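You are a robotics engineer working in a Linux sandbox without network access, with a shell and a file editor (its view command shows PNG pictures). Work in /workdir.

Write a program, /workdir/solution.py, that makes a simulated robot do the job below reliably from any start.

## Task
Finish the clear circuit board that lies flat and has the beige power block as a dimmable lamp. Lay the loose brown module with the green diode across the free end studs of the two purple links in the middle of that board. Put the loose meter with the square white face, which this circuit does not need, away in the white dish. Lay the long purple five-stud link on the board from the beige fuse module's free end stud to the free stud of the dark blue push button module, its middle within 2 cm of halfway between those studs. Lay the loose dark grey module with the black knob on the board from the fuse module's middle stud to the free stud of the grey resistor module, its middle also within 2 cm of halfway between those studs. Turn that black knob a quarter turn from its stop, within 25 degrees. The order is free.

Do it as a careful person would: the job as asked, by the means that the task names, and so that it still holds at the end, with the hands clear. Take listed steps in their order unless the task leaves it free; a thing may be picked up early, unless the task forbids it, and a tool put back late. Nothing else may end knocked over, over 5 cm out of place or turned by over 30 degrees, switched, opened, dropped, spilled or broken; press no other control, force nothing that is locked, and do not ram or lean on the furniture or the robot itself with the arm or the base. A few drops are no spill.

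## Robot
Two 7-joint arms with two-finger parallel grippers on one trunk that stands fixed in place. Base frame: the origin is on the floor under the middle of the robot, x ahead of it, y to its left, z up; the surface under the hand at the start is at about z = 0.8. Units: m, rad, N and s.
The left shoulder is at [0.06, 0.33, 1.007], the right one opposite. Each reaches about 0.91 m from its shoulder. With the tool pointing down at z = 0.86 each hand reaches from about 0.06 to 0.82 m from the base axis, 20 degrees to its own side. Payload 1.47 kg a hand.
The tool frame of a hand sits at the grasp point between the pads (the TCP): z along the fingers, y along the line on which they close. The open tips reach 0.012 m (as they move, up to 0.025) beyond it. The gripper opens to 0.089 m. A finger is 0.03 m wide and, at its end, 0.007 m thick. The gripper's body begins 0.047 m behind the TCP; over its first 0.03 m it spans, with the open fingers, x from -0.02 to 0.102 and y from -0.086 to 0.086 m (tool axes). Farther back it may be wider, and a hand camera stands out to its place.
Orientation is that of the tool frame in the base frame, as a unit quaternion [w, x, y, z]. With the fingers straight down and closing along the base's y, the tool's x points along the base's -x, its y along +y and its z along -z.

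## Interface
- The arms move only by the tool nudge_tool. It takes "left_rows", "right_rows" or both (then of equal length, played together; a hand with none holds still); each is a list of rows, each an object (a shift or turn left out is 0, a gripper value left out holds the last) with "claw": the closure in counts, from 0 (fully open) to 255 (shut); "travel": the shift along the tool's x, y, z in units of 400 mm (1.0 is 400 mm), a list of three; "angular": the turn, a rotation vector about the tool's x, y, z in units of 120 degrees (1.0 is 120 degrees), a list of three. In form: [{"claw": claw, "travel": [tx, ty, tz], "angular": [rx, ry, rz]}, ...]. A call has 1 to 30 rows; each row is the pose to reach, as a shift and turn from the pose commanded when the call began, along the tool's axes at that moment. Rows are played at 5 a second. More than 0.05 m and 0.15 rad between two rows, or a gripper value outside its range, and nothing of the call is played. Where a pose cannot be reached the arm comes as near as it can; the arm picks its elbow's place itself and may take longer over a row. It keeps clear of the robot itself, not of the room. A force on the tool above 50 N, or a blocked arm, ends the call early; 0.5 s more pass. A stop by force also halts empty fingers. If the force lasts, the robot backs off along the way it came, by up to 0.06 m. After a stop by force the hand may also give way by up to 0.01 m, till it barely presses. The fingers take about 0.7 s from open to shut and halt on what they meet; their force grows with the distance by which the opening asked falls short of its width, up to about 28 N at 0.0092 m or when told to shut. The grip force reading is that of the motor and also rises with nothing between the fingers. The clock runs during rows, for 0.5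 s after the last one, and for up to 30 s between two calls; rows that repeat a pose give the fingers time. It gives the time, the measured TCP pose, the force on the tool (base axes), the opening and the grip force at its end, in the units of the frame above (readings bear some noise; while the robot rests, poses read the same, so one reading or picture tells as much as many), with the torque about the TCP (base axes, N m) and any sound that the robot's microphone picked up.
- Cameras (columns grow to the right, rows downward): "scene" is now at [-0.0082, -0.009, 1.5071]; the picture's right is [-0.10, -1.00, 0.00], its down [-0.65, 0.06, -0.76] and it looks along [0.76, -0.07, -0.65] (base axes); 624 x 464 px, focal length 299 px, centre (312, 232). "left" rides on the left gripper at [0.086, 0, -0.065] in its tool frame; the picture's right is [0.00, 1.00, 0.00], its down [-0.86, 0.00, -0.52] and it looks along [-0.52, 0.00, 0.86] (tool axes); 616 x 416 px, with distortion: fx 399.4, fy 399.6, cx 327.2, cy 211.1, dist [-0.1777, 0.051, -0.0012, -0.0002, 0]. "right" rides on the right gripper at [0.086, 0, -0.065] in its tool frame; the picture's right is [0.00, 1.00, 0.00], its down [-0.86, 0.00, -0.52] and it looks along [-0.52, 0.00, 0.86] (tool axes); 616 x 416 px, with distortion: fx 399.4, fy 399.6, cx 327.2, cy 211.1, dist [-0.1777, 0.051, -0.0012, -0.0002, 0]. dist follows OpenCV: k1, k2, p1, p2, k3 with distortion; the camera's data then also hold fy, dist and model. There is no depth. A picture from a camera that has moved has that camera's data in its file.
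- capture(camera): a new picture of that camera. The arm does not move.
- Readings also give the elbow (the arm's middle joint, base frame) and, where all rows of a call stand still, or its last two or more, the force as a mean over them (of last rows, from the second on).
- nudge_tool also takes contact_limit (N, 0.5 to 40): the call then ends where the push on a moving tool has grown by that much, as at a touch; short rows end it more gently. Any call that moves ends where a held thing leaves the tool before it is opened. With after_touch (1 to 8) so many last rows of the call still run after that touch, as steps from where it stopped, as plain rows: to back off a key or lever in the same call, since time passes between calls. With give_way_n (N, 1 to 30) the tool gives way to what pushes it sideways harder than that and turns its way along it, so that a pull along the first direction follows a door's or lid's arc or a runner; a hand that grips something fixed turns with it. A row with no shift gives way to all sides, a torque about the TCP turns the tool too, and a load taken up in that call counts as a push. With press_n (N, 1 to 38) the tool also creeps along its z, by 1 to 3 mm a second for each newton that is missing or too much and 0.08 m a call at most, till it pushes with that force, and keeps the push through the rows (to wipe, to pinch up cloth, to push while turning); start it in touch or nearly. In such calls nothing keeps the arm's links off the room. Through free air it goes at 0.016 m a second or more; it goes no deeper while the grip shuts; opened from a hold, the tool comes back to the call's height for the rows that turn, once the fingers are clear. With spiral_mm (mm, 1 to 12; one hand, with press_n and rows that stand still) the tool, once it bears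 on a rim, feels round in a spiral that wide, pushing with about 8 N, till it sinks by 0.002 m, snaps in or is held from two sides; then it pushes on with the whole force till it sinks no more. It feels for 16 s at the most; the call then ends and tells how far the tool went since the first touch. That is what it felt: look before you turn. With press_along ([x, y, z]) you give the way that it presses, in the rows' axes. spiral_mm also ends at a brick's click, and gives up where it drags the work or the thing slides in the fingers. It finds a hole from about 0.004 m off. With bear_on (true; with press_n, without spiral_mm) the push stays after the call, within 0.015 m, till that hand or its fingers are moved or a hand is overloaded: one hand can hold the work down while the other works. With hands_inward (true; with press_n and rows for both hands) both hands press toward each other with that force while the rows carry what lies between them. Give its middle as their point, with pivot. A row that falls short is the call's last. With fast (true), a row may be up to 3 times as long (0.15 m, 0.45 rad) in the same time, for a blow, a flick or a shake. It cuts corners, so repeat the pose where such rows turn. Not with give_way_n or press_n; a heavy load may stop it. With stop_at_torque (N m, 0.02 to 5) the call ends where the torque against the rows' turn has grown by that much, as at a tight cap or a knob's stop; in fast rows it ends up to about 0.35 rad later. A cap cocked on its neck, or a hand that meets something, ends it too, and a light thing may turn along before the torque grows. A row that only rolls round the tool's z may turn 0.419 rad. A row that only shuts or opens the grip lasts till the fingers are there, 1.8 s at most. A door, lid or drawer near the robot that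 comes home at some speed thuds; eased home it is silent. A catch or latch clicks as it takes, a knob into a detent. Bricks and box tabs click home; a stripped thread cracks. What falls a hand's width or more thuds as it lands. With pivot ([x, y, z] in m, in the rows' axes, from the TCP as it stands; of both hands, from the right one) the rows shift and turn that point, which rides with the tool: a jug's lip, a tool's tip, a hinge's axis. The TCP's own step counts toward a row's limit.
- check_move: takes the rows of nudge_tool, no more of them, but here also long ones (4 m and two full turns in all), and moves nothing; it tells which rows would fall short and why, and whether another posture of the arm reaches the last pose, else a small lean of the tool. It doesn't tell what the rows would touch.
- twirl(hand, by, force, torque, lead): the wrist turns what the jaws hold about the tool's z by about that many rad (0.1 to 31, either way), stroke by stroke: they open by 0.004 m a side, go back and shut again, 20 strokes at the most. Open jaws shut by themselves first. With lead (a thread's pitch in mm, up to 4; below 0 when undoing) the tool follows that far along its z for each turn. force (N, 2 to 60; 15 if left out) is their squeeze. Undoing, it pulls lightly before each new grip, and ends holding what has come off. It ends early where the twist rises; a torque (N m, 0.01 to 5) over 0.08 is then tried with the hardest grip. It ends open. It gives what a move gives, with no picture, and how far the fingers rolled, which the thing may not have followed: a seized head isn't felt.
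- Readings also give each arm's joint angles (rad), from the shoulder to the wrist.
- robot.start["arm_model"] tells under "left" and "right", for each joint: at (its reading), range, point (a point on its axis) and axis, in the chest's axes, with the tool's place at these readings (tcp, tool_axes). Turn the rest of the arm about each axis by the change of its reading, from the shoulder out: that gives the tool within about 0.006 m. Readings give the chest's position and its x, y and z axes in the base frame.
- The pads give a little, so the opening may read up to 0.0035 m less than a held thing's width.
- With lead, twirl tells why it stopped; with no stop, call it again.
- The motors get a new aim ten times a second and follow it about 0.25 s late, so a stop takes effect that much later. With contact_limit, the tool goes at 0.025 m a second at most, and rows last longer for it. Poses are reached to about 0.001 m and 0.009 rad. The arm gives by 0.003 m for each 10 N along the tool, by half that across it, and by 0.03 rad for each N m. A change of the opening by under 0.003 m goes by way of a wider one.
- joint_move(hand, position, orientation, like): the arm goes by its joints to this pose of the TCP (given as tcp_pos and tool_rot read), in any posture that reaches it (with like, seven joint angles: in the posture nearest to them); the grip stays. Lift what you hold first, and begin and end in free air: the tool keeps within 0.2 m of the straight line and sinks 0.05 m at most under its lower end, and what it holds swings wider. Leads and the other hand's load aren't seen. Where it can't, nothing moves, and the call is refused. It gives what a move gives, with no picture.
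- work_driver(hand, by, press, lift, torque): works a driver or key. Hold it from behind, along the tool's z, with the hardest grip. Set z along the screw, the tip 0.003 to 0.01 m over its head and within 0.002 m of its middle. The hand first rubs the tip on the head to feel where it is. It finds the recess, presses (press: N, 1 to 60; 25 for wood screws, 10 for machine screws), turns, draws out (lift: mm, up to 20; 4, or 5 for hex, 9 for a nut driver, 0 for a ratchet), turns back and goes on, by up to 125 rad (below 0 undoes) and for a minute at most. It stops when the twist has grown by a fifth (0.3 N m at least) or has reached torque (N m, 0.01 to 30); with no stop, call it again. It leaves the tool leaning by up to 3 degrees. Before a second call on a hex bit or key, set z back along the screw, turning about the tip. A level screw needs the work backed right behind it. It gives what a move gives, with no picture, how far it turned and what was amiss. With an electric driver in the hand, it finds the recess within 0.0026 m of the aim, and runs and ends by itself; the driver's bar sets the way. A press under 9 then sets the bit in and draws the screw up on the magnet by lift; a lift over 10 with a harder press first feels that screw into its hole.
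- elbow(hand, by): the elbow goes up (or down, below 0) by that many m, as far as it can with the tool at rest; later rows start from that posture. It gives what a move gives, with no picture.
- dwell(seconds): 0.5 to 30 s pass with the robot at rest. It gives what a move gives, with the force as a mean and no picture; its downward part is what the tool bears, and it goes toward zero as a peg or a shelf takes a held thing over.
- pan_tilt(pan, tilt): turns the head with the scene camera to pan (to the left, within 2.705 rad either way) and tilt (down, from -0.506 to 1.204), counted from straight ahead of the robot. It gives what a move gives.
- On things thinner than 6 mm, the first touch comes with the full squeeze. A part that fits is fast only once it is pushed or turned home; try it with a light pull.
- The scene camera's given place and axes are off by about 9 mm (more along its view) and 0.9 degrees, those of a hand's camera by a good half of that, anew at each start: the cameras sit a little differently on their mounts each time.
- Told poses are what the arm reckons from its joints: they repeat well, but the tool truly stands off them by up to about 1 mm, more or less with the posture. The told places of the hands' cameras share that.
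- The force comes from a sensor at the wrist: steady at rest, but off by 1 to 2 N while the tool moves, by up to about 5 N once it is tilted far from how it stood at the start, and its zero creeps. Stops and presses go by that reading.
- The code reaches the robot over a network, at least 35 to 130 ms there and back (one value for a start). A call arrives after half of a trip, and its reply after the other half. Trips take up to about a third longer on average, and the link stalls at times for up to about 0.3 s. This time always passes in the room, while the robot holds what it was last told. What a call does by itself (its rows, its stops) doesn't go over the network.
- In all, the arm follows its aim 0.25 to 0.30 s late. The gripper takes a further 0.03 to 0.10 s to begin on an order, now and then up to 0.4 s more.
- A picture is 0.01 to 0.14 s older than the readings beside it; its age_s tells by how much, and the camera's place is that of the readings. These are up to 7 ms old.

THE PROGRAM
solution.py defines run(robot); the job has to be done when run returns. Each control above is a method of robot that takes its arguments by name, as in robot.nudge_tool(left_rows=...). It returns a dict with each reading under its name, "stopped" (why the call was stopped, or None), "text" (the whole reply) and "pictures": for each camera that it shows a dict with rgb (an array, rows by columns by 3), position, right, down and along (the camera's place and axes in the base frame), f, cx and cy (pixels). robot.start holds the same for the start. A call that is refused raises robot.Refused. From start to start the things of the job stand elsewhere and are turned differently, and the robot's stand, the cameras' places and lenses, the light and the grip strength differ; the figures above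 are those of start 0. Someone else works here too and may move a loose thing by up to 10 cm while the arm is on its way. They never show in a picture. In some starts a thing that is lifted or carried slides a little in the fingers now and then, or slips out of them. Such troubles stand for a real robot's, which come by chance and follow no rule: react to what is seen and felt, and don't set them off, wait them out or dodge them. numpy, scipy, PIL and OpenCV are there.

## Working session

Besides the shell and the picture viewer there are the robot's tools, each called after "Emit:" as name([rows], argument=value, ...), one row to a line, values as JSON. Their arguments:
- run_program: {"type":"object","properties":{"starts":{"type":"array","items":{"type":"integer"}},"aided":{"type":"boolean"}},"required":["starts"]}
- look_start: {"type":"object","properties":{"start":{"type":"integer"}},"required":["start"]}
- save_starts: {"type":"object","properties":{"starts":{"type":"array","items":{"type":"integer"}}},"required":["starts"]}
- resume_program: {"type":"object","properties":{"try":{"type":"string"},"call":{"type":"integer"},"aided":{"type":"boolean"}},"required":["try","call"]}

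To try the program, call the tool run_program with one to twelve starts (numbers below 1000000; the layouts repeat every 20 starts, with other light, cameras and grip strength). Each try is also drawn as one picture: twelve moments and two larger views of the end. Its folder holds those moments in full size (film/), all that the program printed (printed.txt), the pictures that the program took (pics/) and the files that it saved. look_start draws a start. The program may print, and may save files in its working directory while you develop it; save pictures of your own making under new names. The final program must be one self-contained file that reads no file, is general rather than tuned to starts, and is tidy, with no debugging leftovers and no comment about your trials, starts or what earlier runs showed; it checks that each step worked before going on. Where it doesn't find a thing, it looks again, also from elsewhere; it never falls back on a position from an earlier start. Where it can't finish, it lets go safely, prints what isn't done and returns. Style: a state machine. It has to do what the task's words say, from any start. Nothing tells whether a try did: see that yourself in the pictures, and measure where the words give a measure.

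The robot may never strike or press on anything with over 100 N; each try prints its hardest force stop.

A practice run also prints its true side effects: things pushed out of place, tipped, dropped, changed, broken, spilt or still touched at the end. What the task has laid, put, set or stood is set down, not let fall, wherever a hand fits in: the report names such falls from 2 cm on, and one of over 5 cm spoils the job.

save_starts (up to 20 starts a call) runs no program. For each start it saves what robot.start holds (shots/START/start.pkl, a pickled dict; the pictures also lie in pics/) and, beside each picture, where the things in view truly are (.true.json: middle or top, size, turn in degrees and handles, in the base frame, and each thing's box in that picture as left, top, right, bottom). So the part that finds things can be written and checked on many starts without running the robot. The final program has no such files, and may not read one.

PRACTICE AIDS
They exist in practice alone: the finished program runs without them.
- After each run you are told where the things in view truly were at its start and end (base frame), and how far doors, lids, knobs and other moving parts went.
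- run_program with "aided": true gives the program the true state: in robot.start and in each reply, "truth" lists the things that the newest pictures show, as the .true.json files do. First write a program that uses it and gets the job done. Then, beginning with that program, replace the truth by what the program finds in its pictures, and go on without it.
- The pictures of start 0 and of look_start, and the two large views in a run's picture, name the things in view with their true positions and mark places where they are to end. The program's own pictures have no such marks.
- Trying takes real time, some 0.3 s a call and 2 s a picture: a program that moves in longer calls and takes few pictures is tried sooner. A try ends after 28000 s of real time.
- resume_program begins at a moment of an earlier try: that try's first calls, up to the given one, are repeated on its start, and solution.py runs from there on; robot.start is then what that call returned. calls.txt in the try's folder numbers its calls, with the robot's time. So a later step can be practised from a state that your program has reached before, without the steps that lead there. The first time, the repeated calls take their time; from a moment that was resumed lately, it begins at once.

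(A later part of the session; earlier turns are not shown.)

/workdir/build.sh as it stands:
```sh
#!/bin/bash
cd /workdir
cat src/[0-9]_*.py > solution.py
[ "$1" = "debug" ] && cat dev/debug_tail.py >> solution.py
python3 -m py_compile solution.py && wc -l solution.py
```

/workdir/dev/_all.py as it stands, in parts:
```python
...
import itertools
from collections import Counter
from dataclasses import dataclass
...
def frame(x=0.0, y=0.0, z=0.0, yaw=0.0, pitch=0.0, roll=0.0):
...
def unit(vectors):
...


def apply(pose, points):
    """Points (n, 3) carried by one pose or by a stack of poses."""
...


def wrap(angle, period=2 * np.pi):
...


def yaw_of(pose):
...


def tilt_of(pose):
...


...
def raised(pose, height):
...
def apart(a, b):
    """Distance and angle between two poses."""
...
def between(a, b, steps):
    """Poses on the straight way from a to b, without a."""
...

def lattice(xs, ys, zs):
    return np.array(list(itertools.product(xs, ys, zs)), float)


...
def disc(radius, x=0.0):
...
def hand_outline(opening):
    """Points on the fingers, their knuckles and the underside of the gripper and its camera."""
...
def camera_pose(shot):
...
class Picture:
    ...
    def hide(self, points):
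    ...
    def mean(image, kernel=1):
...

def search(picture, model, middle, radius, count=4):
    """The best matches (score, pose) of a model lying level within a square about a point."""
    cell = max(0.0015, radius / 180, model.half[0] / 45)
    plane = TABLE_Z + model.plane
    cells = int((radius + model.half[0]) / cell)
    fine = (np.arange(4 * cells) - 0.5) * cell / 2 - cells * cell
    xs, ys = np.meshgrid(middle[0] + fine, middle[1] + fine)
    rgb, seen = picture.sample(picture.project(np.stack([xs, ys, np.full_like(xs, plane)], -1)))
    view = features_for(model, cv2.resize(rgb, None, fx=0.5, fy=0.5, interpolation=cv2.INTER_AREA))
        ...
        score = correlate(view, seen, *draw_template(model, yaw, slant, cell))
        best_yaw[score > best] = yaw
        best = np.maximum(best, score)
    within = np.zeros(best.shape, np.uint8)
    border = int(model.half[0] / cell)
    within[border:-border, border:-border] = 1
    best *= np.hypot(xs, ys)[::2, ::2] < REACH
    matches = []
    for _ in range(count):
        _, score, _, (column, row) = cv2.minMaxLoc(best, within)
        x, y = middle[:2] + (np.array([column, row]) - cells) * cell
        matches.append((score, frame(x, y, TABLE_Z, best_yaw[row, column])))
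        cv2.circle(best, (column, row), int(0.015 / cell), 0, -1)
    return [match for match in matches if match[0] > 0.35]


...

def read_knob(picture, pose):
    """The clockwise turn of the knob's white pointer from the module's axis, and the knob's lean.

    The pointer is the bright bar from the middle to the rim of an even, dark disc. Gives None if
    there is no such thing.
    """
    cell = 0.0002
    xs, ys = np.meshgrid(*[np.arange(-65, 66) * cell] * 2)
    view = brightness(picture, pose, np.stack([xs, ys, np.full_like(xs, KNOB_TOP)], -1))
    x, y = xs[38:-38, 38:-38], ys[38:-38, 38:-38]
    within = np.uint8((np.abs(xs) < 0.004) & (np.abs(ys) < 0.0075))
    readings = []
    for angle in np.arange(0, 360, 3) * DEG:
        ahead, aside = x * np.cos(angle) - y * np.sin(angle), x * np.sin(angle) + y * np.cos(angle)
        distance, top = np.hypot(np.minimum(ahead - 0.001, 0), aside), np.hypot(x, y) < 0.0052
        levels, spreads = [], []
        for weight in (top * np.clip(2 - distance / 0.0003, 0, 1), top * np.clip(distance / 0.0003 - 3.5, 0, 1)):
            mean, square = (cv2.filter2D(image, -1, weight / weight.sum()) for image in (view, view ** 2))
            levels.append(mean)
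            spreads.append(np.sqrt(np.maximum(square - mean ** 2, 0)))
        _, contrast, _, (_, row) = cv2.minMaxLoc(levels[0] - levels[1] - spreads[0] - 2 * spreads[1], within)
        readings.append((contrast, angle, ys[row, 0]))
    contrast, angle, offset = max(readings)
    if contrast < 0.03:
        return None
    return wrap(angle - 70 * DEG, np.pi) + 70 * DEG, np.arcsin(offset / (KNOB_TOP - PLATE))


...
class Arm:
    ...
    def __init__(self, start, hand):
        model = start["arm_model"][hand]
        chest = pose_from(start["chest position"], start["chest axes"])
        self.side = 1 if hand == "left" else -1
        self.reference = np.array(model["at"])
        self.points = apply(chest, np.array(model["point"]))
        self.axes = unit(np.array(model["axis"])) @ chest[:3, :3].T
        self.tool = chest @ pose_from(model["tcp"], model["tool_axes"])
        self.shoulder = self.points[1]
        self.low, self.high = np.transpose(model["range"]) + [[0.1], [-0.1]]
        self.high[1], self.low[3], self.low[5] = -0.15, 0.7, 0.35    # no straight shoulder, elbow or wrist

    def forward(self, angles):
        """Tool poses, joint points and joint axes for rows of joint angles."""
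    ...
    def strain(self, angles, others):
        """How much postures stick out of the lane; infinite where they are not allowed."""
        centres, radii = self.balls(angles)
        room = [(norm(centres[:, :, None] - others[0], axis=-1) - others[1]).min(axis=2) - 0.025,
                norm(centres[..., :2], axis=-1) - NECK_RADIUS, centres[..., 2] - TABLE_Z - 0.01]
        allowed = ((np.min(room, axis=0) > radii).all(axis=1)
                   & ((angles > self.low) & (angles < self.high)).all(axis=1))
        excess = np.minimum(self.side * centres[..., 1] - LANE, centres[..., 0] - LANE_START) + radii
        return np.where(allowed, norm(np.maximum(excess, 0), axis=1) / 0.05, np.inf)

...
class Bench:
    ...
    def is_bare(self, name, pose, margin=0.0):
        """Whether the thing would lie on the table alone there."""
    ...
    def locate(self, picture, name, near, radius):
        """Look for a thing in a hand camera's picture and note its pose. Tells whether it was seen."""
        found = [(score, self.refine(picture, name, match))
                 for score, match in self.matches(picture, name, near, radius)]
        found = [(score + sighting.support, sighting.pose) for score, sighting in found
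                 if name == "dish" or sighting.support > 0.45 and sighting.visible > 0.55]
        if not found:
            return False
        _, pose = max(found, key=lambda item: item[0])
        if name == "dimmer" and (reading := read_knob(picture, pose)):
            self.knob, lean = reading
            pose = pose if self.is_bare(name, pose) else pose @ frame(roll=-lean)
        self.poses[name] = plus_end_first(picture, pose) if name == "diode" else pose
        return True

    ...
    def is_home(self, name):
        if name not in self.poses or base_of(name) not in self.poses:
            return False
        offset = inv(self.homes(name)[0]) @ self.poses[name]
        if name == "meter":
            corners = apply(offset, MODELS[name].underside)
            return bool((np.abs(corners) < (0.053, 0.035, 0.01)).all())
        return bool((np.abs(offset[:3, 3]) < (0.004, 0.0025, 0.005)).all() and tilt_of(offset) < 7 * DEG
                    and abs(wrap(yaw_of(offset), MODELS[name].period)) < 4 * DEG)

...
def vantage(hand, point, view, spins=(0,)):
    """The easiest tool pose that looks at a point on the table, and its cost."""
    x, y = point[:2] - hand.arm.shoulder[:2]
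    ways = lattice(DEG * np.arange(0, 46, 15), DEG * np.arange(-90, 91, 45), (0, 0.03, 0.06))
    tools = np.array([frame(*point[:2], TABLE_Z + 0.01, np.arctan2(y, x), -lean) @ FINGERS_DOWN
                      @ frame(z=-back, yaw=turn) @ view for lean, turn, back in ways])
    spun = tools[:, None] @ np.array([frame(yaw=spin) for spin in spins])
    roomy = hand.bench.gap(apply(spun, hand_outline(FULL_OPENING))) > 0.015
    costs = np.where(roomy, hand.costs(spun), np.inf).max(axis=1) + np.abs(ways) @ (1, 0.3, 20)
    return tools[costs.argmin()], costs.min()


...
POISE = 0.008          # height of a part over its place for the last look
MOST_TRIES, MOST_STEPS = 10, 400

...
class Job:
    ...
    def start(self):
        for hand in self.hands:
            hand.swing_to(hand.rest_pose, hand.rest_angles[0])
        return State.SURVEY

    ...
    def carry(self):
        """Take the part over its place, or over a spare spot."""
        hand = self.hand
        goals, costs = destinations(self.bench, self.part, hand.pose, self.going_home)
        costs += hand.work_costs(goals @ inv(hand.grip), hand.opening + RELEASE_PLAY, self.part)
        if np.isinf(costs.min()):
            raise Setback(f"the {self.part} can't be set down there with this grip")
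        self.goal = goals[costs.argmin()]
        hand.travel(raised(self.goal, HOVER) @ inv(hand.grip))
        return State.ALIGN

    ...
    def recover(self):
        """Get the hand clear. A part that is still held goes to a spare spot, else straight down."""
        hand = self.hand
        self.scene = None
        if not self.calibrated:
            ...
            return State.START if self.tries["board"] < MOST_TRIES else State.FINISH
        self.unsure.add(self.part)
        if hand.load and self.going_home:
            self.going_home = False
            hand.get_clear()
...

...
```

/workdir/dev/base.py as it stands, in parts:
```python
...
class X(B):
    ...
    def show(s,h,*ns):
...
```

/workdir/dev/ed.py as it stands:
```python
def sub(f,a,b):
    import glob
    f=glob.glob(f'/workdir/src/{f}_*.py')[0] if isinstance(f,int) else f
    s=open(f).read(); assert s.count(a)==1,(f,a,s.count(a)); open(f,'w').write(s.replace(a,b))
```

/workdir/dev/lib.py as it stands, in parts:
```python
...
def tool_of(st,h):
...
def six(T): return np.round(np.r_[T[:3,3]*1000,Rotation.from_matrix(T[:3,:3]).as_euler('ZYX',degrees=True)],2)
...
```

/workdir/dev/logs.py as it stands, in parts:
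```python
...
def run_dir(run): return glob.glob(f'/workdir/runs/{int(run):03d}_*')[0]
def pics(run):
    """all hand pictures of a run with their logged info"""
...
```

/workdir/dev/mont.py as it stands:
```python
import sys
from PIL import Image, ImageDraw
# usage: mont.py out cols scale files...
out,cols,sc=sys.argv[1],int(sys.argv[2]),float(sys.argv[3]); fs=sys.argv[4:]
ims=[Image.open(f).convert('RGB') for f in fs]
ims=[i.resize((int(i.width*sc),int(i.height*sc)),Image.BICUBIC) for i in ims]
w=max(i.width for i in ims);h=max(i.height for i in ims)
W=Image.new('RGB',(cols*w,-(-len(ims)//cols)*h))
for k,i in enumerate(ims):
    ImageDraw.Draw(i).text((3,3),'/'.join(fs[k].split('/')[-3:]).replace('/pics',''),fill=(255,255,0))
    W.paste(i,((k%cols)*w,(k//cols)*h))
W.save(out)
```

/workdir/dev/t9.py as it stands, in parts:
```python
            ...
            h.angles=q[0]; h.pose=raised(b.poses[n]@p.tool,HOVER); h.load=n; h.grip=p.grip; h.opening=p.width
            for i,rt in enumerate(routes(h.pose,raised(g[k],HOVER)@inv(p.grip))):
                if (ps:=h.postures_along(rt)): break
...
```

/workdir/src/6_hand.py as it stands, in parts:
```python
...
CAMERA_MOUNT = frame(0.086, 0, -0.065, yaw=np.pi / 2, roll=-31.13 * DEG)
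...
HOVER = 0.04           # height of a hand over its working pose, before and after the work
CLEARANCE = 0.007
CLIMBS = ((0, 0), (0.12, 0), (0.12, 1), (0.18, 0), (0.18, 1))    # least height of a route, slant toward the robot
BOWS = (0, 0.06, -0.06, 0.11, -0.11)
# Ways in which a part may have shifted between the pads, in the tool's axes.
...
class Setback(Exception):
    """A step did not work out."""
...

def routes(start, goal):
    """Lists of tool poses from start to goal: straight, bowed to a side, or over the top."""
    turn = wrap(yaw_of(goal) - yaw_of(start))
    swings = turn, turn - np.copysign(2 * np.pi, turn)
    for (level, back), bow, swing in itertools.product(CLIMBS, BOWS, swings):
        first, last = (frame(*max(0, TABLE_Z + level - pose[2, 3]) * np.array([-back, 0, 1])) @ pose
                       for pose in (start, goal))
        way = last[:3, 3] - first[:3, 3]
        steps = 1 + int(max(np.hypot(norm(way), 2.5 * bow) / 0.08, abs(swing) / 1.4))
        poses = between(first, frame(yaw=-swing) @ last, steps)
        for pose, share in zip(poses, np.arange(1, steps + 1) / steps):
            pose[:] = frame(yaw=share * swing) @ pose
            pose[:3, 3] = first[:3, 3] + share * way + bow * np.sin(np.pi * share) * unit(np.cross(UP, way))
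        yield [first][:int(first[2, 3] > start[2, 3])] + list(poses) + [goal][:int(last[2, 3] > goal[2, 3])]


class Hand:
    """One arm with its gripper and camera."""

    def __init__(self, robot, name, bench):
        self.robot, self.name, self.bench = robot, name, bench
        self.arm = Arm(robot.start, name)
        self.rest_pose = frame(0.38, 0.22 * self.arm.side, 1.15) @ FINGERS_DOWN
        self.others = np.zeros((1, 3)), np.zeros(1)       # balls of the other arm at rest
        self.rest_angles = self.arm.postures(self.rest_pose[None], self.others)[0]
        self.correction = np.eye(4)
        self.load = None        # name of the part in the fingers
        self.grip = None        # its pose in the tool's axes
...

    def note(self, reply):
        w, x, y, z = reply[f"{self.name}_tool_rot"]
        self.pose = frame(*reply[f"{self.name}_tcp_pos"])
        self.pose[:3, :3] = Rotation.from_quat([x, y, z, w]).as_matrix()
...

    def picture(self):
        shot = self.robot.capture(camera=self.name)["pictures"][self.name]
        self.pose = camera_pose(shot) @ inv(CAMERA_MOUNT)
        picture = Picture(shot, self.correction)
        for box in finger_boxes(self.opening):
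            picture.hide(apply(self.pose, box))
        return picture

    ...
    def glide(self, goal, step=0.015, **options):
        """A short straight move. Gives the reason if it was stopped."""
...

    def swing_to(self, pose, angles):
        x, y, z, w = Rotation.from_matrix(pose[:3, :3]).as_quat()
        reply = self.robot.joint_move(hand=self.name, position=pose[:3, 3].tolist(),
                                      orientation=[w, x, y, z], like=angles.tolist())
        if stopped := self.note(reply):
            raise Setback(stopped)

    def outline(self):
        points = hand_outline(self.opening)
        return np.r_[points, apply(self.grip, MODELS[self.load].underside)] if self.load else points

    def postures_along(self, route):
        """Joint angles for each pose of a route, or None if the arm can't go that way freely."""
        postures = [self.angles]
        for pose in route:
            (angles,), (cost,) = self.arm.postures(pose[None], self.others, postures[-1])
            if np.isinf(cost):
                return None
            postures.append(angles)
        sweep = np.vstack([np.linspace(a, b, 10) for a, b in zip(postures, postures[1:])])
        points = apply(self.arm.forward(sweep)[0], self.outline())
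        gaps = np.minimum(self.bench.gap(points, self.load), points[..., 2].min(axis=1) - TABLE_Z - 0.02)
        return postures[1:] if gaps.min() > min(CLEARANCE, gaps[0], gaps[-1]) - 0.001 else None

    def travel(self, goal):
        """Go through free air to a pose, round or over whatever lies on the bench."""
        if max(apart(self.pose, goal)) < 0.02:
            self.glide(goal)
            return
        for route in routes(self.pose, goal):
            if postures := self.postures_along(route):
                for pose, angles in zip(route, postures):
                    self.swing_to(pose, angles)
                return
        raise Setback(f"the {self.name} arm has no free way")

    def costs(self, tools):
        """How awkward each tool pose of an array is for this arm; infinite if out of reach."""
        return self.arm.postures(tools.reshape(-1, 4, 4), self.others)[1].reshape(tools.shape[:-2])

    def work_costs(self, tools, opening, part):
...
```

Emit:
resume_program(try="009_start0", call=91, aided=true)

```text
start 0: the program ran to its end; ended at 425 s after 40 calls; force stops 0; side effects: none; picture: runs/011_start0/film.png
truly, at the start (base frame, m): green diode module middle [0.619, 0.104, 0.805], turned 102.0 degrees; middle diode gap top [0.656, -0.051, 0.818], turned -90.0 degrees; meter module middle [0.742, -0.204, 0.809], turned -90.0 degrees; weighing dish top [0.497, -0.31, 0.802], turned 141.0 degrees; five-stud link middle [0.668, -0.284, 0.805], turned -90.0 degrees; flat circuit board middle [0.698, -0.051, 0.804], turned -90.0 degrees; speed control module middle [0.47, -0.11, 0.806], turned 0.0 degrees; speed knob middle [0.47, -0.11, 0.821], turned to 0.0 degrees (shut 0.0, open 180.0); weighing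 dish middle [0.497, -0.31, 0.807], turned 141.0 degrees; power plug middle [0.607, 0.03, 0.839], turned -90.0 degrees; fuse module middle [0.572, -0.079, 0.809], turned -90.0 degrees; slide switch middle [0.572, -0.02, 0.825], slid to 0.0 (shut 0.0, open 0.006); slide switch module middle [0.572, -0.023, 0.816], turned -90.0 degrees; power block middle [0.601, 0.019, 0.817], turned -90.0 degrees; three-stud link middle [0.628, -0.023, 0.816], turned -90.0 degrees; clear spacer middle [0.628, -0.051, 0.809], turned -90.0 degrees
truly, at the end (base frame, m): green diode module middle [0.619, 0.104, 0.805], turned 102.0 degrees; middle diode gap top [0.656, -0.051, 0.818], turned -90.0 degrees; meter module middle [0.742, -0.204, 0.809], turned -90.0 degrees; five-stud link middle [0.668, -0.284, 0.805], turned -90.0 degrees; flat circuit board middle [0.698, -0.051, 0.804], turned -90.0 degrees; speed control module middle [0.601, -0.079, 0.819], turned 0.0 degrees; speed knob middle [0.601, -0.081, 0.834], turned to 89.1 degrees (shut 0.0, open 180.0); slide switch middle [0.572, -0.02, 0.825], slid to 0.0 (shut 0.0, open 0.006); fuse module middle [0.572, -0.079, 0.809], turned -90.0 degrees; clear spacer middle [0.628, -0.051, 0.809], turned -90.0 degrees; three-stud link middle [0.628, -0.023, 0.816], turned -90.0 degrees; slide switch module middle [0.572, -0.023, 0.816], turned -90.0 degrees; resistor module middle [0.656, -0.079, 0.81], turned 180.0 degrees; two-stud link middle [0.642, -0.023, 0.809], turned 0.0 degrees; power plug middle [0.607, 0.03, 0.839], turned -90.0 degrees; two-stud link middle [0.684, -0.065, 0.816], turned -90.0 degrees
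truly, parts that move: speed knob turns from 0 (shut) to 180 (open) degrees: 0 at the start, 0 to 89.1 on the way, 89.1 at the end; slide switch slides from 0 (shut) to 6 (open) mm: 0 at the start, 0 to 0 on the way, 0 at the end
.0, 0.13] ([0.601, -0.079, 0.819], 0.0) ([0.668, -0.284, 0.805], 0)
158.3 [0.0, 0.13] ([0.601, -0.079, 0.819], 0.0) ([0.668, -0.284, 0.805], 0)
159.3 [0.0, 0.13] ([0.601, -0.079, 0.819], 0.0) ([0.668, -0.284, 0.805], 0)
160.3 [0.0, 0.13] ([0.601, -0.079, 0.819], 0.0) ([0.668, -0.284, 0.805], 0)
161.4 [0.0, 0.13] ([0.601, -0.079, 0.819], 0.0) ([0.668, -0.284, 0.805], 0)
162.4 [0.0, 0.13] ([0.601, -0.079, 0.819], 0.0) ([0.668, -0.284, 0.805], 0)
163.5 [0.0, 0.13] ([0.601, -0.079, 0.819], 0.0) ([0.668, -0.284, 0.805], 0)
164.5 [0.0, 0.13] ([0.601, -0.079, 0.819], 0.0) ([0.668, -0.284, 0.805], 0)
165.6 [0.0, 0.13] ([0.601, -0.079, 0.819], 0.0) ([0.668, -0.284, 0.805], 0)
166.6 [0.0, 0.13] ([0.601, -0.079, 0.819], 0.0) ([0.668, -0.284, 0.805], 0)
167.6 [0.0, 0.13] ([0.601, -0.079, 0.819], 0.0) ([0.668, -0.284, 0.805], 0)
168.7 [0.0, 0.13] ([0.601, -0.079, 0.819], 0.0) ([0.668, -0.284, 0.805], 0)
169.7 [0.0, 0.13] ([0.601, -0.079, 0.819], 0.0) ([0.668, -0.284, 0.805], 0)
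170.8 [0.0, 0.13] ([0.601, -0.079, 0.819], 0.0) ([0.668, -0.284, 0.805], 0)
171.8 [0.0, 0.13] ([0.601, -0.079, 0.819], 0.0) ([0.668, -0.284, 0.805], 0)
172.8 [0.0, 0.13] ([0.601, -0.079, 0.819], 0.0) ([0.668, -0.284, 0.805], 0)
173.9 [0.0, 0.13] ([0.601, -0.079, 0.819], 0.0) ([0.668, -0.284, 0.805], 0)
174.9 [0.0, 0.13] ([0.601, -0.079, 0.819], 0.0) ([0.668, -0.284, 0.805], 0)
176.0 [0.0, 0.13] ([0.601, -0.079, 0.819], 0.0) ([0.668, -0.284, 0.805], 0)
177.0 [0.0, 0.13] ([0.601, -0.079, 0.819], 0.0) ([0.668, -0.284, 0.805], 0)
178.1 [0.0, 0.13] ([0.601, -0.079, 0.819], 0.0) ([0.668, -0.284, 0.805], 0)
198.6 [0.0, 0.13] ([0.601, -0.079, 0.819], 0.0) ([0.668, -0.284, 0.805], 0)
219.1 [0.0, 0.13] ([0.601, -0.079, 0.819], 0.0) ([0.668, -0.284, 0.805], 0)
239.7 [0.0, 0.13] ([0.601, -0.079, 0.819], 0.0) ([0.668, -0.284, 0.805], 0)
260.2 [0.0, 0.13] ([0.601, -0.079, 0.819], 0.0) ([0.668, -0.284, 0.805], 0)
280.8 [0.0, 0.13] ([0.601, -0.079, 0.819], 0.0) ([0.668, -0.284, 0.805], 0)
301.3 [0.0, 0.13] ([0.601, -0.079, 0.819], 0.0) ([0.668, -0.284, 0.805], 0)
321.8 [0.0, 0.13] ([0.601, -0.079, 0.819], 0.0) ([0.668, -0.284, 0.805], 0)
342.4 [0.0, 0.13] ([0.601, -0.079, 0.819], 0.0) ([0.668, -0.284, 0.805], 0)
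362.9 [0.0, 0.13] ([0.601, -0.079, 0.819], 0.0) ([0.668, -0.284, 0.805], 0)
383.5 [0.0, 0.13] ([0.601, -0.079, 0.819], 0.0) ([0.668, -0.284, 0.805], 0)
404.0 [0.0, 0.13] ([0.601, -0.079, 0.819], 0.0) ([0.668, -0.284, 0.805], 0)
424.6 [0.0, 0.13] ([0.601, -0.079, 0.819], 0.0) ([0.668, -0.284, 0.805], 0)
```

```bash
cd /workdir; cat > solution.py <<'E'
import numpy as np
def run(robot):
    for k in range(26):
        t = robot.dwell(seconds=0.53 if k < 18 else 20)['t']
        r = robot.capture(camera="right")
        T = {t['name']: t for t in r.get('truth', []) if 'centre' in t}
        kn, d = T.get('speed knob'), T.get('speed control module')
        print(t, kn and kn['axis'][1], d and d['centre'][1:])
E
```

```text
(no output)
```

Emit:
resume_program(try="009_start0", call=91, aided=true)

```text
start 0: the program ran to its end; ended at 334 s after 52 calls; force stops 0; side effects: none; picture: runs/012_start0/film.png
truly, at the start (base frame, m): green diode module middle [0.619, 0.104, 0.805], turned 102.0 degrees; middle diode gap top [0.656, -0.051, 0.818], turned -90.0 degrees; meter module middle [0.742, -0.204, 0.809], turned -90.0 degrees; weighing dish top [0.497, -0.31, 0.802], turned 141.0 degrees; five-stud link middle [0.668, -0.284, 0.805], turned -90.0 degrees; flat circuit board middle [0.698, -0.051, 0.804], turned -90.0 degrees; speed control module middle [0.47, -0.11, 0.806], turned 0.0 degrees; speed knob middle [0.47, -0.11, 0.821], turned to 0.0 degrees (shut 0.0, open 180.0); weighing dish middle [0.497, -0.31, 0.807], turned 141.0 degrees; power plug middle [0.607, 0.03, 0.839], turned -90.0 degrees; fuse module middle [0.572, -0.079, 0.809], turned -90.0 degrees; slide switch middle [0.572, -0.02, 0.825], slid to 0.0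 (shut 0.0, open 0.006); slide switch module middle [0.572, -0.023, 0.816], turned -90.0 degrees; power block middle [0.601, 0.019, 0.817], turned -90.0 degrees; three-stud link middle [0.628, -0.023, 0.816], turned -90.0 degrees; clear spacer middle [0.628, -0.051, 0.809], turned -90.0 degrees
truly, at the end (base frame, m): green diode module middle [0.619, 0.104, 0.805], turned 102.0 degrees; middle diode gap top [0.656, -0.051, 0.818], turned -90.0 degrees; meter module middle [0.742, -0.204, 0.809], turned -90.0 degrees; five-stud link middle [0.668, -0.284, 0.805], turned -90.0 degrees; flat circuit board middle [0.698, -0.051, 0.804], turned -90.0 degrees; speed control module middle [0.601, -0.079, 0.819], turned 0.0 degrees; speed knob middle [0.601, -0.081, 0.834], turned to 89.1 degrees (shut 0.0, open 180.0); slide switch middle [0.572, -0.02, 0.825], slid to 0.0 (shut 0.0, open 0.006); fuse module middle [0.572, -0.079, 0.809], turned -90.0 degrees; clear spacer middle [0.628, -0.051, 0.809], turned -90.0 degrees; three-stud link middle [0.628, -0.023, 0.816], turned -90.0 degrees; slide switch module middle [0.572, -0.023, 0.816], turned -90.0 degrees; resistor module middle [0.656, -0.079, 0.81], turned 180.0 degrees; two-stud link middle [0.642, -0.023, 0.809], turned 0.0 degrees; power plug middle [0.607, 0.03, 0.839], turned -90.0 degrees; two-stud link middle [0.684, -0.065, 0.816], turned -90.0 degrees
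truly, parts that move: speed knob turns from 0 (shut) to 180 (open) degrees: 0 at the start, 0 to 89.1 on the way, 89.1 at the end; slide switch slides from 0 (shut) to 6 (open) mm: 0 at the start, 0 to 0 on the way, 0 at the end
150.9 -0.01 [-0.079, 0.819]
152.0 0.03 [-0.079, 0.819]
153.1 0.13 [-0.079, 0.819]
154.2 0.13 [-0.079, 0.819]
155.3 0.13 [-0.079, 0.819]
156.4 0.13 [-0.079, 0.819]
157.5 0.13 [-0.079, 0.819]
158.6 0.13 [-0.079, 0.819]
159.7 0.13 [-0.079, 0.819]
160.8 0.13 [-0.079, 0.819]
161.9 0.13 [-0.079, 0.819]
163.0 0.13 [-0.079, 0.819]
164.1 0.13 [-0.079, 0.819]
165.2 0.13 [-0.079, 0.819]
166.3 0.13 [-0.079, 0.819]
167.4 0.13 [-0.079, 0.819]
168.5 0.13 [-0.079, 0.819]
169.6 0.13 [-0.079, 0.819]
190.2 0.13 [-0.079, 0.819]
210.8 0.13 [-0.079, 0.819]
231.4 0.13 [-0.079, 0.819]
252.0 0.13 [-0.079, 0.819]
272.6 0.13 [-0.079, 0.819]
293.2 0.13 [-0.079, 0.819]
313.8 0.13 [-0.079, 0.819]
334.4 0.13 [-0.079, 0.819]
```

```bash
cd /workdir/dev; sed -i "s|def run_dir(run): .*|def run_dir(run):\n    a,_,b=str(run).partition('_'); return glob.glob(f'/workdir/runs/{int(a):03d}_start{b or \"*\"}')[0]|" logs.py; python3 - <<'E'
from logs import *
for run in ('8','9_7','9_6','9_0'):
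    st=start(int(run_dir(run).split('start')[1]))
    for h in HANDS:
        D=np.array([six(inv(i['read'])@i['pose']) for n,f,i in pics(run) if i and i['hand']==h])
        W=np.array([(i['pose'][:3,3]-i['read'][:3,3])*1000 for n,f,i in pics(run) if i and i['hand']==h])
        print(run,h,len(D),D.mean(0).round(2),D.std(0).round(2),'world',W.mean(0).round(2),W.std(0).round(2),'start',six(inv(tool_of(st,h))@camera_pose(st['pictures'][h])@inv(CAMERA_MOUNT)))
E
```

```text
8 left 10 [ 0.31 -0.06  1.18 -0.01  0.02 -0.02] [0.34 0.33 0.22 0.06 0.11 0.11] world [ 0.11  0.31 -1.17] [0.28 0.41 0.23] start [ 0.26  0.3   1.12  0.   -0.12 -0.09]
8 right 32 [-0.18  0.03 -0.02 -0.03  0.08  0.02] [0.41 0.49 0.21 0.06 0.08 0.1 ] world [-0.51 -0.26 -0.01] [0.25 0.26 0.18] start [ 1.12 -0.38 -0.44 -0.   -0.04 -0.1 ]
9_7 left 3 [ 0.14 -0.16  1.58  0.03 -0.03 -0.03] [0.03 0.52 0.18 0.03 0.04 0.09] world [ 0.47 -0.32 -1.5 ] [0.16 0.37 0.33] start [ 0.09 -0.6   1.39  0.12 -0.01  0.13]
9_7 right 41 [ 0.87 -0.14 -0.12  0.05 -0.02 -0.01] [0.68 0.74 0.24 0.05 0.06 0.06] world [0.99 0.8  0.23] [0.27 0.28 0.15] start [-0.74  0.57 -0.59  0.05 -0.01  0.11]
9_6 left 12 [ 0.11 -0.02  1.53  0.1  -0.06 -0.01] [0.3  0.22 0.26 0.04 0.05 0.04] world [ 0.22 -0.12 -1.51] [0.29 0.27 0.26] start [ 0.11 -0.52  1.51  0.05  0.01  0.  ]
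9_6 right 27 [ 0.83 -0.12  0.05  0.09 -0.03  0.  ] [0.81 0.73 0.31 0.04 0.07 0.05] world [1.02 0.8  0.18] [0.29 0.33 0.31] start [-0.45  0.53 -0.53  0.09  0.04  0.02]
9_0 left 3 [-0.08  0.17  1.2  -0.03 -0.02 -0.04] [0.21 0.4  0.06 0.03 0.02 0.02] world [-0.15 -0.31 -1.24] [0.1  0.19 0.04] start [ 0.68 -0.14  1.31 -0.01  0.07  0.05]
9_0 right 34 [ 0.3   0.69 -0.15 -0.02 -0.06 -0.02] [0.72 0.6  0.24 0.04 0.06 0.07] world [ 0.59 -0.99  0.15] [0.23 0.24 0.23] start [ 0.07 -0.94 -0.1  -0.09  0.07  0.08]
```

```bash
cd /workdir; grep -A8 "== find link call 47" runs/009_start7/printed.txt | cut -c1-200; ls runs/009_start7/pics/*scene.png; cd dev; python3 mont.py a.png 2 1.5 $(ls ../runs/009_start7/pics/*scene.png | sed -n 2,3p)
```

```text
== find link call 47 t=77.3 cpu=23
        matches link [(0.68, 0.817, -0.087, 105), (0.67, 0.797, -0.072, 0), (0.66, 0.803, -0.09, 125), (0.65, 0.849, -0.127, 140)]
        matches link []
    [51] locate link False
        matches link [(0.69, 0.82, -0.09, 95), (0.67, 0.794, -0.075, 0), (0.66, 0.788, -0.104, 140), (0.65, 0.823, -0.119, 85)]
        matches link [(0.83, 0.797, -0.318, 90), (0.79, 0.797, -0.292, 90), (0.73, 0.797, -0.347, 90), (0.71, 0.8, -0.332, 95)]
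        matches link [(0.81, 0.782, -0.32, 90), (0.74, 0.782, -0.348, 90), (0.63, 0.782, -0.293, 90), (0.62, 0.782, -0.375, 90)]
        refine link [ 781.6 -320.2  800.    89.8    0.     0. ] sup 0.69 vis 1.00
        refine link [ 781.5 -348.2  800.    89.8    0.     0. ] sup 0.53 vis 1.00
runs/009_start7/pics/000_scene.png
runs/009_start7/pics/006_scene.png
runs/009_start7/pics/074_scene.png
runs/009_start7/pics/078_scene.png
```

View /workdir/dev/a.png

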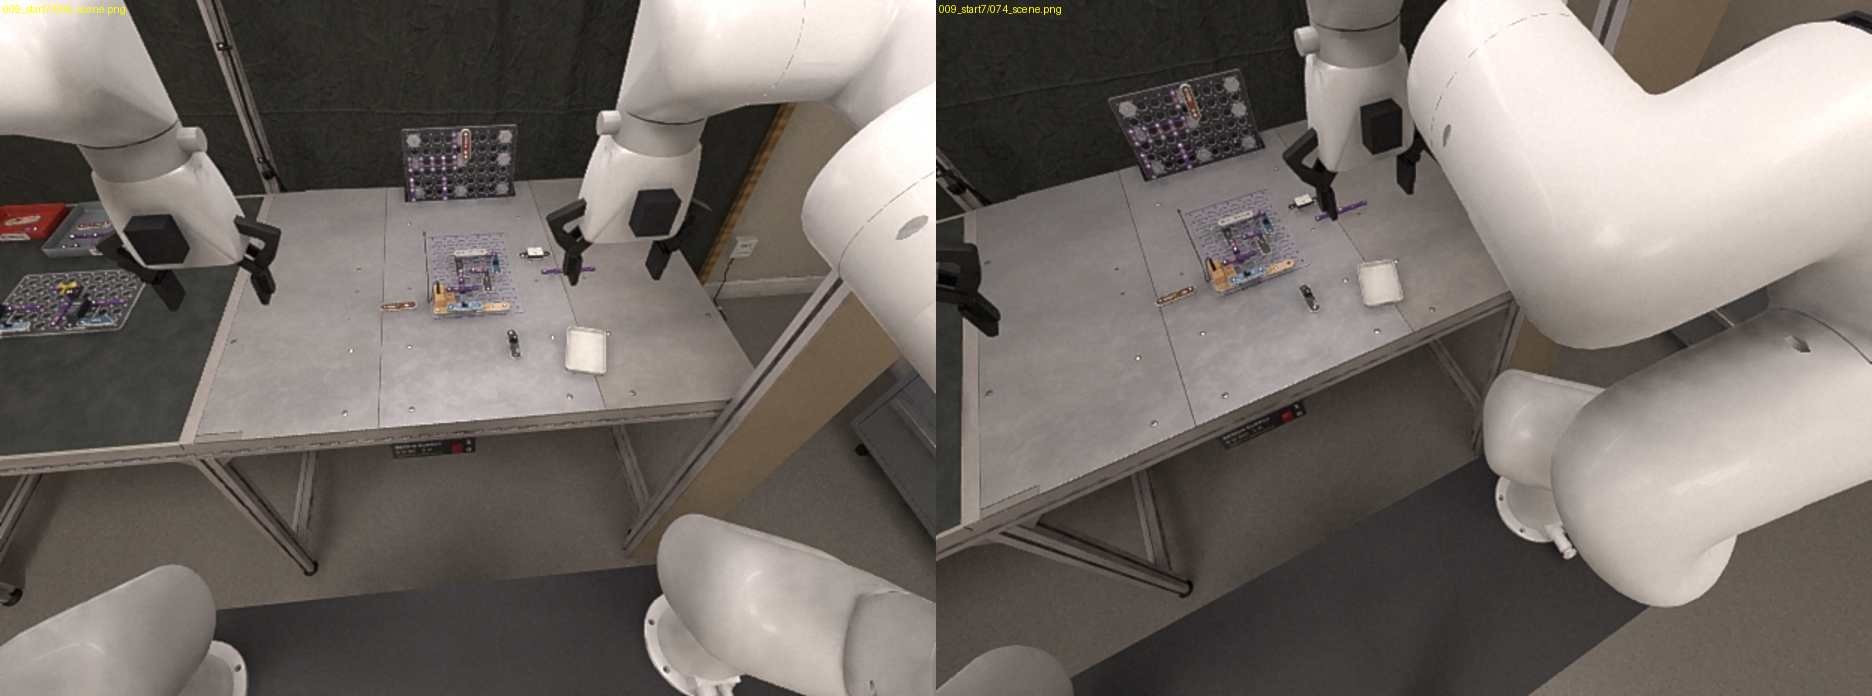

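```bash
cd /workdir/dev && python3 - <<'E'
from ed import *
# rest pose, no mask
sub(6,'frame(0.38, 0.22 * self.arm.side, 1.15)','frame(0.39, 0.23 * self.arm.side, 1.2)')
sub(8,'''                for hand in self.hands:
                    self.scene.hide(apply(hand.pose, hand.outline()))
''','')
sub(3,'def search(picture, model, middle, radius, count=4):','def search(picture, model, middle, radius):')
sub(3,'    for _ in range(count):\n        _, score','    for _ in range(4 + int(radius / 0.08)):\n        _, score')
# knob: no lean
sub(3,'''def read_knob(picture, pose):
    """The clockwise turn of the knob's white pointer from the module's axis, and the knob's lean.

    The pointer is the bright bar from the middle to the rim of an even, dark disc. Gives None if
    there is no such thing.
    """''','''def knob_angle(picture, pose):
    """How far the knob's pointer stands clockwise from the module's axis; None if it isn't seen.

    The pointer is the bright bar from the middle to the rim of an even, dark disc.
    """''')
sub(3,'''    within = np.uint8((np.abs(xs) < 0.004) & (np.abs(ys) < 0.0075))
''','''    within = (np.abs(xs) < 0.004) & (np.abs(ys) < 0.0075)
''')
sub(3,'''        _, contrast, _, (_, row) = cv2.minMaxLoc(levels[0] - levels[1] - spreads[0] - 2 * spreads[1], within)
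        readings.append((contrast, angle, ys[row, 0]))
    contrast, angle, offset = max(readings)
    if contrast < 0.03:
        return None
    return wrap(angle - 70 * DEG, np.pi) + 70 * DEG, np.arcsin(offset / (KNOB_TOP - PLATE))
''','''        readings.append(((levels[0] - levels[1] - spreads[0] - 2 * spreads[1])[within].max(), angle))
    contrast, angle = max(readings)
    return wrap(angle - 70 * DEG, np.pi) + 70 * DEG if contrast > 0.03 else None
''')
sub(5,'''        if name == "dimmer" and (reading := read_knob(picture, pose)):
            self.knob, lean = reading
            pose = pose if self.is_bare(name, pose) else pose @ frame(roll=-lean)
''','''        if name == "dimmer" and (angle := knob_angle(picture, pose)) is not None:
            self.knob = angle
''')
sub(5,'(0.004, 0.0025, 0.005)).all() and tilt_of(offset) < 7 * DEG','(0.005, 0.004, 0.005)).all() and tilt_of(offset) < 15 * DEG')
# xy offset
sub(6,'''        self.correction = np.eye(4)
''','''        self.correction = np.eye(4)     # of the camera's mount
        self.offset = np.zeros(3)       # brings the tool's readings in line with the camera's places
''')
sub(6,'''frame(*reply[f"{self.name}_tcp_pos"])''','''frame(*reply[f"{self.name}_tcp_pos"] + self.offset)''')
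sub(6,'''        self.pose = camera_pose(shot) @ inv(CAMERA_MOUNT)
''','''        pose = camera_pose(shot) @ inv(CAMERA_MOUNT)
        pose[2, 3] = self.pose[2, 3]
        self.offset += pose[:3, 3] - self.pose[:3, 3]
        self.pose = pose
''')
s=open('/workdir/src/6_hand.py').read()
a=s.index('def routes'); b=s.index('class Hand')
s=s[:a]+'''def routes(start, goal):
    """Lists of tool poses from start to goal: straight, bowed, by a sidestep, or over the top."""
    turn = wrap(yaw_of(goal) - yaw_of(start))
    swings = turn, turn - np.copysign(2 * np.pi, turn)
    sidesteps = sorted(itertools.product(SIDESTEPS, repeat=2), key=norm)
    ends = [(frame(*leave) @ start, frame(*arrive) @ goal) for leave, arrive in sidesteps]
    ends += [[frame(*max(0, TABLE_Z + level - pose[2, 3]) * np.array([-back, 0, 1])) @ pose
              for pose in (start, goal)] for level, back in CLIMBS]
    for (first, last), bow, swing in itertools.product(ends, BOWS, swings):
        way = last[:3, 3] - first[:3, 3]
        steps = 1 + int(max(np.hypot(norm(way), 2.5 * bow) / 0.08, abs(swing) / 1.4))
        poses = between(first, frame(yaw=-swing) @ last, steps)
        for pose, share in zip(poses, np.arange(1, steps + 1) / steps):
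            pose[:] = frame(yaw=share * swing) @ pose
            pose[:3, 3] = first[:3, 3] + share * way + bow * np.sin(np.pi * share) * unit(np.cross(UP, way))
        route = [start, first, *poses, goal]
        yield [pose for before, pose in zip(route, route[1:]) if not np.allclose(before, pose)]


'''+s[b:]
a=s.index('    def swing_to'); b=s.index('    def costs')
s=s[:a]+'''    def swing_to(self, pose, angles):
        x, y, z, w = Rotation.from_matrix(pose[:3, :3]).as_quat()
        try:
            reply = self.robot.joint_move(hand=self.name, position=(pose[:3, 3] - self.offset).tolist(),
                                          orientation=[w, x, y, z], like=angles.tolist())
        except self.robot.Refused:
            self.arm.refused.append(angles)
            raise
        if stopped := self.note(reply):
            raise Setback(stopped)

    def outline(self):
        points = hand_outline(self.opening)
        return np.r_[points, apply(self.grip, MODELS[self.load].underside)] if self.load else points

    def passes(self, tools):
        """Whether the hand and its load keep their distance from all things through these poses."""
        points = apply(tools, self.outline())
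        gaps = np.minimum(self.bench.gap(points, self.load), points[..., 2].min(axis=1) - TABLE_Z - 0.02)
        return gaps.min() > min(CLEARANCE, gaps[0], gaps[-1]) - 0.001

    def postures_along(self, route):
        """Joint angles for each pose of a route, or None if the arm can't go that way freely."""
        if not self.passes(np.array([self.pose, *route])):
            return None
        postures = [self.angles]
        for pose in route:
            (angles,), (cost,) = self.arm.postures(pose[None], self.others, postures[-1])
            if np.isinf(cost):
                return None
            postures.append(angles)
        sweep = np.vstack([np.linspace(a, b, 10) for a, b in zip(postures, postures[1:])])
        return postures[1:] if self.passes(self.arm.forward(sweep)[0]) else None

    def travel(self, goal):
        """Go through free air to a pose, round or over whatever lies on the bench."""
        if max(apart(self.pose, goal)) < 0.02:
            self.glide(goal)
            return
        for route in routes(self.pose, goal):
            if postures := self.postures_along(route):
                for pose, angles in zip(route, postures):
                    self.swing_to(pose, angles)
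                return
        raise Setback(f"the {self.name} arm has no free way")

'''+s[b:]
open('/workdir/src/6_hand.py','w').write(s)
sub(6,'BOWS = (','SIDESTEPS = ((0, 0), (-0.06, 0), (-0.11, 0))\nBOWS = (')
sub(6,'CLEARANCE = 0.007\n','CARRY_HEIGHT = 0.05    # of a part over the table, unless it has to pass over something\nCLEARANCE = 0.007\n')
sub(4,'''        self.shoulder = self.points[1]
''','''        self.shoulder = self.points[1]
        self.refused = deque(maxlen=6)      # postures that the robot would not go to
''')
sub(1,'from collections import Counter','from collections import Counter, deque')
sub(4,'''        excess = np.minimum(''','''        for posture in self.refused:
            allowed &= norm(angles - posture, axis=1) > 0.2
        excess = np.minimum(''')
sub(4,'''        return np.where(allowed, norm(np.maximum(excess, 0), axis=1) / 0.05, np.inf)''',
'''        cramp = np.maximum(angles[:, 3] - 2.6, 0) / 0.1
        return np.where(allowed, norm(np.maximum(excess, 0), axis=1) / 0.05 + cramp, np.inf)''')
sub(4,'"""How much postures stick out of the lane; infinite where they are not allowed."""','"""How much postures stick out of the lane or fold the elbow; infinite where not allowed."""')
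sub(7,'''    ways = lattice(DEG * np.arange(0, 46, 15), DEG * np.arange(-90, 91, 45), (0, 0.03, 0.06))
    tools = np.array([frame(*point[:2], TABLE_Z + 0.01, np.arctan2(y, x), -lean) @ FINGERS_DOWN
                      @ frame(z=-back, yaw=turn) @ view for lean, turn, back in ways])
''','''    ways = lattice(DEG * np.arange(0, 46, 15), hand.arm.side * DEG * np.arange(0, 31, 15),
                   DEG * np.arange(-90, 91, 45), (0, 0.03, 0.06))
    tools = np.array([frame(*point[:2], TABLE_Z + 0.01, np.arctan2(y, x), -lean, inward) @ FINGERS_DOWN
                      @ frame(z=-back, yaw=turn) @ view for lean, inward, turn, back in ways])
''')
sub(7,'np.abs(ways) @ (1, 0.3, 20)','np.abs(ways) @ (1, 1.5, 0.3, 20)')
sub(1,'''def lattice(xs, ys, zs):
    return np.array(list(itertools.product(xs, ys, zs)), float)''','''def lattice(*ranges):
    return np.array(list(itertools.product(*ranges)), float)''')
sub(8,'''        hand.travel(raised(self.goal, HOVER) @ inv(hand.grip))''','''        hand.travel(raised(self.goal, min(HOVER, TABLE_Z + CARRY_HEIGHT - self.goal[2, 3])) @ inv(hand.grip))''')
sub(8,'''        self.unsure.add(self.part)
        if hand.load and self.going_home:''','''        self.tries[self.part] += 1
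        self.unsure.add(self.part)
        if hand.load and self.going_home:''')
sub(8,'MOST_TRIES, MOST_STEPS = 10, 400','MOST_TRIES, MOST_STEPS = 16, 400')
sub('t9.py','raised(g[k],HOVER)','raised(g[k],min(HOVER,.85-g[k][2,3]))')
# debug to file
s=open('debug_tail.py').read()
s=s.replace('print(','_log(').replace('np.set__log(','np.set_print(').replace("_NAMES=","""_out=open('debug.txt','w',buffering=1); _print=print
def _log(*a): _print(*a,file=_out)
def print(*a): _print(*a); _log('!!',*a)
_NAMES=""",1)
open('debug_tail.py','w').write(s)
E
grep -n "printoptions" debug_tail.py; python3 t9.py
```

```text
5:np.set_printoptions(suppress=True, linewidth=220)
 0 cal 0.3 cal 0.0 knob r 0 | dimmer r [0 0 0 0] r0 g16 | link r [-28 180   0   0] r0 g18 | meter r [  0 180  10   0] r0 g15 | diode r [0 0 0 0] r18 g16 2s
 1 cal 0.0 cal 0.0 knob r 0 | dimmer r [0 0 0 0] r0 g18 | link r [-28 180   0   0] r0 g16 | meter r [  0 -90  20   0] r7 g17 | diode l [  0 180   0   0] r7 g46 2s
 2 cal 0.0 cal 0.0 knob r 0 | dimmer r [0 0 0 0] r0 g16 | link r [-28 180   0   0] r0 g16 | meter r [  0   0 -10   0] r0 g17 | diode l [  0 180   0   0] r7 g46 2s
 3 cal 0.3 cal 0.0 knob r 0 | dimmer r [0 0 0 0] r0 g16 | link r [-28 180   0   0] r0 g18 | meter r [0 0 0 0] r0 g17 | diode l [  0   0 -10   0] r6 g44 2s
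 4 cal 0.3 cal 0.3 knob l 0 | dimmer r [0 0 0 0] r0 g17 | link r [  27 -155   30    0] r0 g17 | meter r [  0 -90  30   0] r1 g4 | diode r [ -1   0 -30   0] r8 g18 2s
 5 cal 0.0 cal 0.0 knob r 0 | dimmer r [0 0 0 0] r0 g13 | link r [-28   0   0   0] r9 g11 | meter r [  0 180  10   0] r0 g11 | diode l [0 0 0 0] r6 g45 2s
 6 cal 0.3 cal 0.3 knob r 0 | dimmer r [0 0 0 0] r0 g9 | link r [-28   0  10   0] r17 g7 | meter r [  0 -90  20   0] r0 g4 | diode l [0 0 0 0] r18 g42 2s
 7 cal 0.9 cal 0.3 knob r 0 | dimmer r [0 0 0 0] r0 g22 | link r [  0 179  10  -6] r3 g22 | meter r [  0 -90  20   0] r1 g21 | diode r [  0   1 -10  -6] r14 g21 2s
 8 cal 0.0 cal 0.0 knob r 0 | dimmer r [0 0 0 0] r0 g16 | link r [-28 180   0   0] r0 g19 | meter r [  0 -90  10   0] r1 g16 | diode l [0 0 0 0] r6 g46 2s
 9 cal 0.0 cal 0.0 knob r 0 | dimmer r [0 0 0 0] r0 g13 | link r [-28   0   0   0] r5 g10 | meter r [0 0 0 0] r0 g12 | diode l [0 0 0 0] r8 g44 2s
10 cal 0.0 cal 0.0 knob r 0 | dimmer r [0 0 0 0] r0 g16 | link r [-28 180   0   0] r0 g19 | meter r [ 0  0 10  0] r0 g17 | diode l [  0   0 -10   0] r6 g44 2s
11 cal 0.3 cal 0.3 knob r 0 | dimmer r [0 0 0 0] r0 g16 | link r [-28 180   0   0] r0 g16 | meter r [  0 -90  20   0] r1 g17 | diode l [  0   0 -20   0] r100 g42 2s
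12 cal 0.3 cal 0.0 knob r 0 | dimmer r [0 0 0 0] r0 g23 | link r [-28 180   0   0] r0 g21 | meter r [  0 180  20   0] r0 g15 | diode r [  0 180   0   0] r8 g19 2s
13 cal 0.0 cal 0.0 knob r 0 | dimmer r [0 0 0 0] r0 g16 | link r [-28 180   0   0] r0 g16 | meter r [  0 180  20   0] r0 g17 | diode l [0 0 0 0] r6 g46 2s
14 cal 0.3 cal 0.3 knob r 0 | dimmer r [0 0 0 0] r0 g12 | link r [-28   0   0   0] r17 g11 | meter r [  0  90 -20   0] r0 g14 | diode l [  0   0 -10   0] r18 g41 2s
15 cal 0.3 cal 0.3 knob r 0 | dimmer r [0 0 0 0] r0 g9 | link r [-28   0  10   0] r17 g7 | meter r [  0 -90  20   0] r0 g4 | diode l [  0   0 -10   0] r18 g40 2s
16 cal 0.0 cal 0.0 knob r 0 | dimmer r [0 0 0 0] r0 g13 | link r [-28   0   0   0] r5 g11 | meter r [0 0 0 0] r0 g12 | diode l [  0 180  10   0] r6 g44 2s
17 cal 0.0 cal 0.0 knob r 0 | dimmer r [0 0 0 0] r0 g13 | link r [-28   0   0   0] r5 g11 | meter r [0 0 0 0] r0 g12 | diode l [0 0 0 0] r6 g45 2s
18 cal 0.0 cal 0.0 knob r 0 | dimmer r [0 0 0 0] r0 g16 | link r [-28 180   0   0] r0 g19 | meter r [  0 180  20   0] r0 g10 | diode l [ 0  0 10  0] r24 g47 2s
19 cal 0.0 cal 0.0 knob r 0 | dimmer r [0 0 0 0] r0 g13 | link r [-28   0   0   0] r5 g11 | meter r [0 0 0 0] r1 g11 | diode l [0 0 0 0] r6 g45 2s
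```

```bash
cd /workdir/dev && python3 - <<'E'
from ed import *
sub(6,'(-0.11, 0))','(-0.11, 0), (-0.15, 0))')
E
python3 t9.py 11 18 6; cat > show.sh <<'E'
#!/bin/bash
# compact view of a run's debug log: show.sh DIR [regex]
grep -v "^        \|stopped in row" /workdir/runs/$1/debug.txt | sed 's/  */ /g' | grep -E "${2:-.}" | cut -c1-${3:-170}
E
chmod +x show.sh; cd ..; ./build.sh debug
```

```text
11 cal 0.3 cal 0.3 knob r 0 | dimmer r [0 0 0 0] r0 g16 | link r [-28 180   0   0] r0 g16 | meter r [  0 -90  20   0] r1 g17 | diode l [  0   0 -20   0] r170 g42 3s
18 cal 0.0 cal 0.0 knob r 0 | dimmer r [0 0 0 0] r0 g16 | link r [-28 180   0   0] r0 g19 | meter r [  0 180  20   0] r0 g10 | diode l [ 0  0 10  0] r24 g47 2s
 6 cal 0.3 cal 0.3 knob r 0 | dimmer r [0 0 0 0] r0 g9 | link r [-28   0  10   0] r17 g7 | meter r [  0 -90  20   0] r0 g4 | diode l [0 0 0 0] r18 g42 2s
1458 solution.py
```

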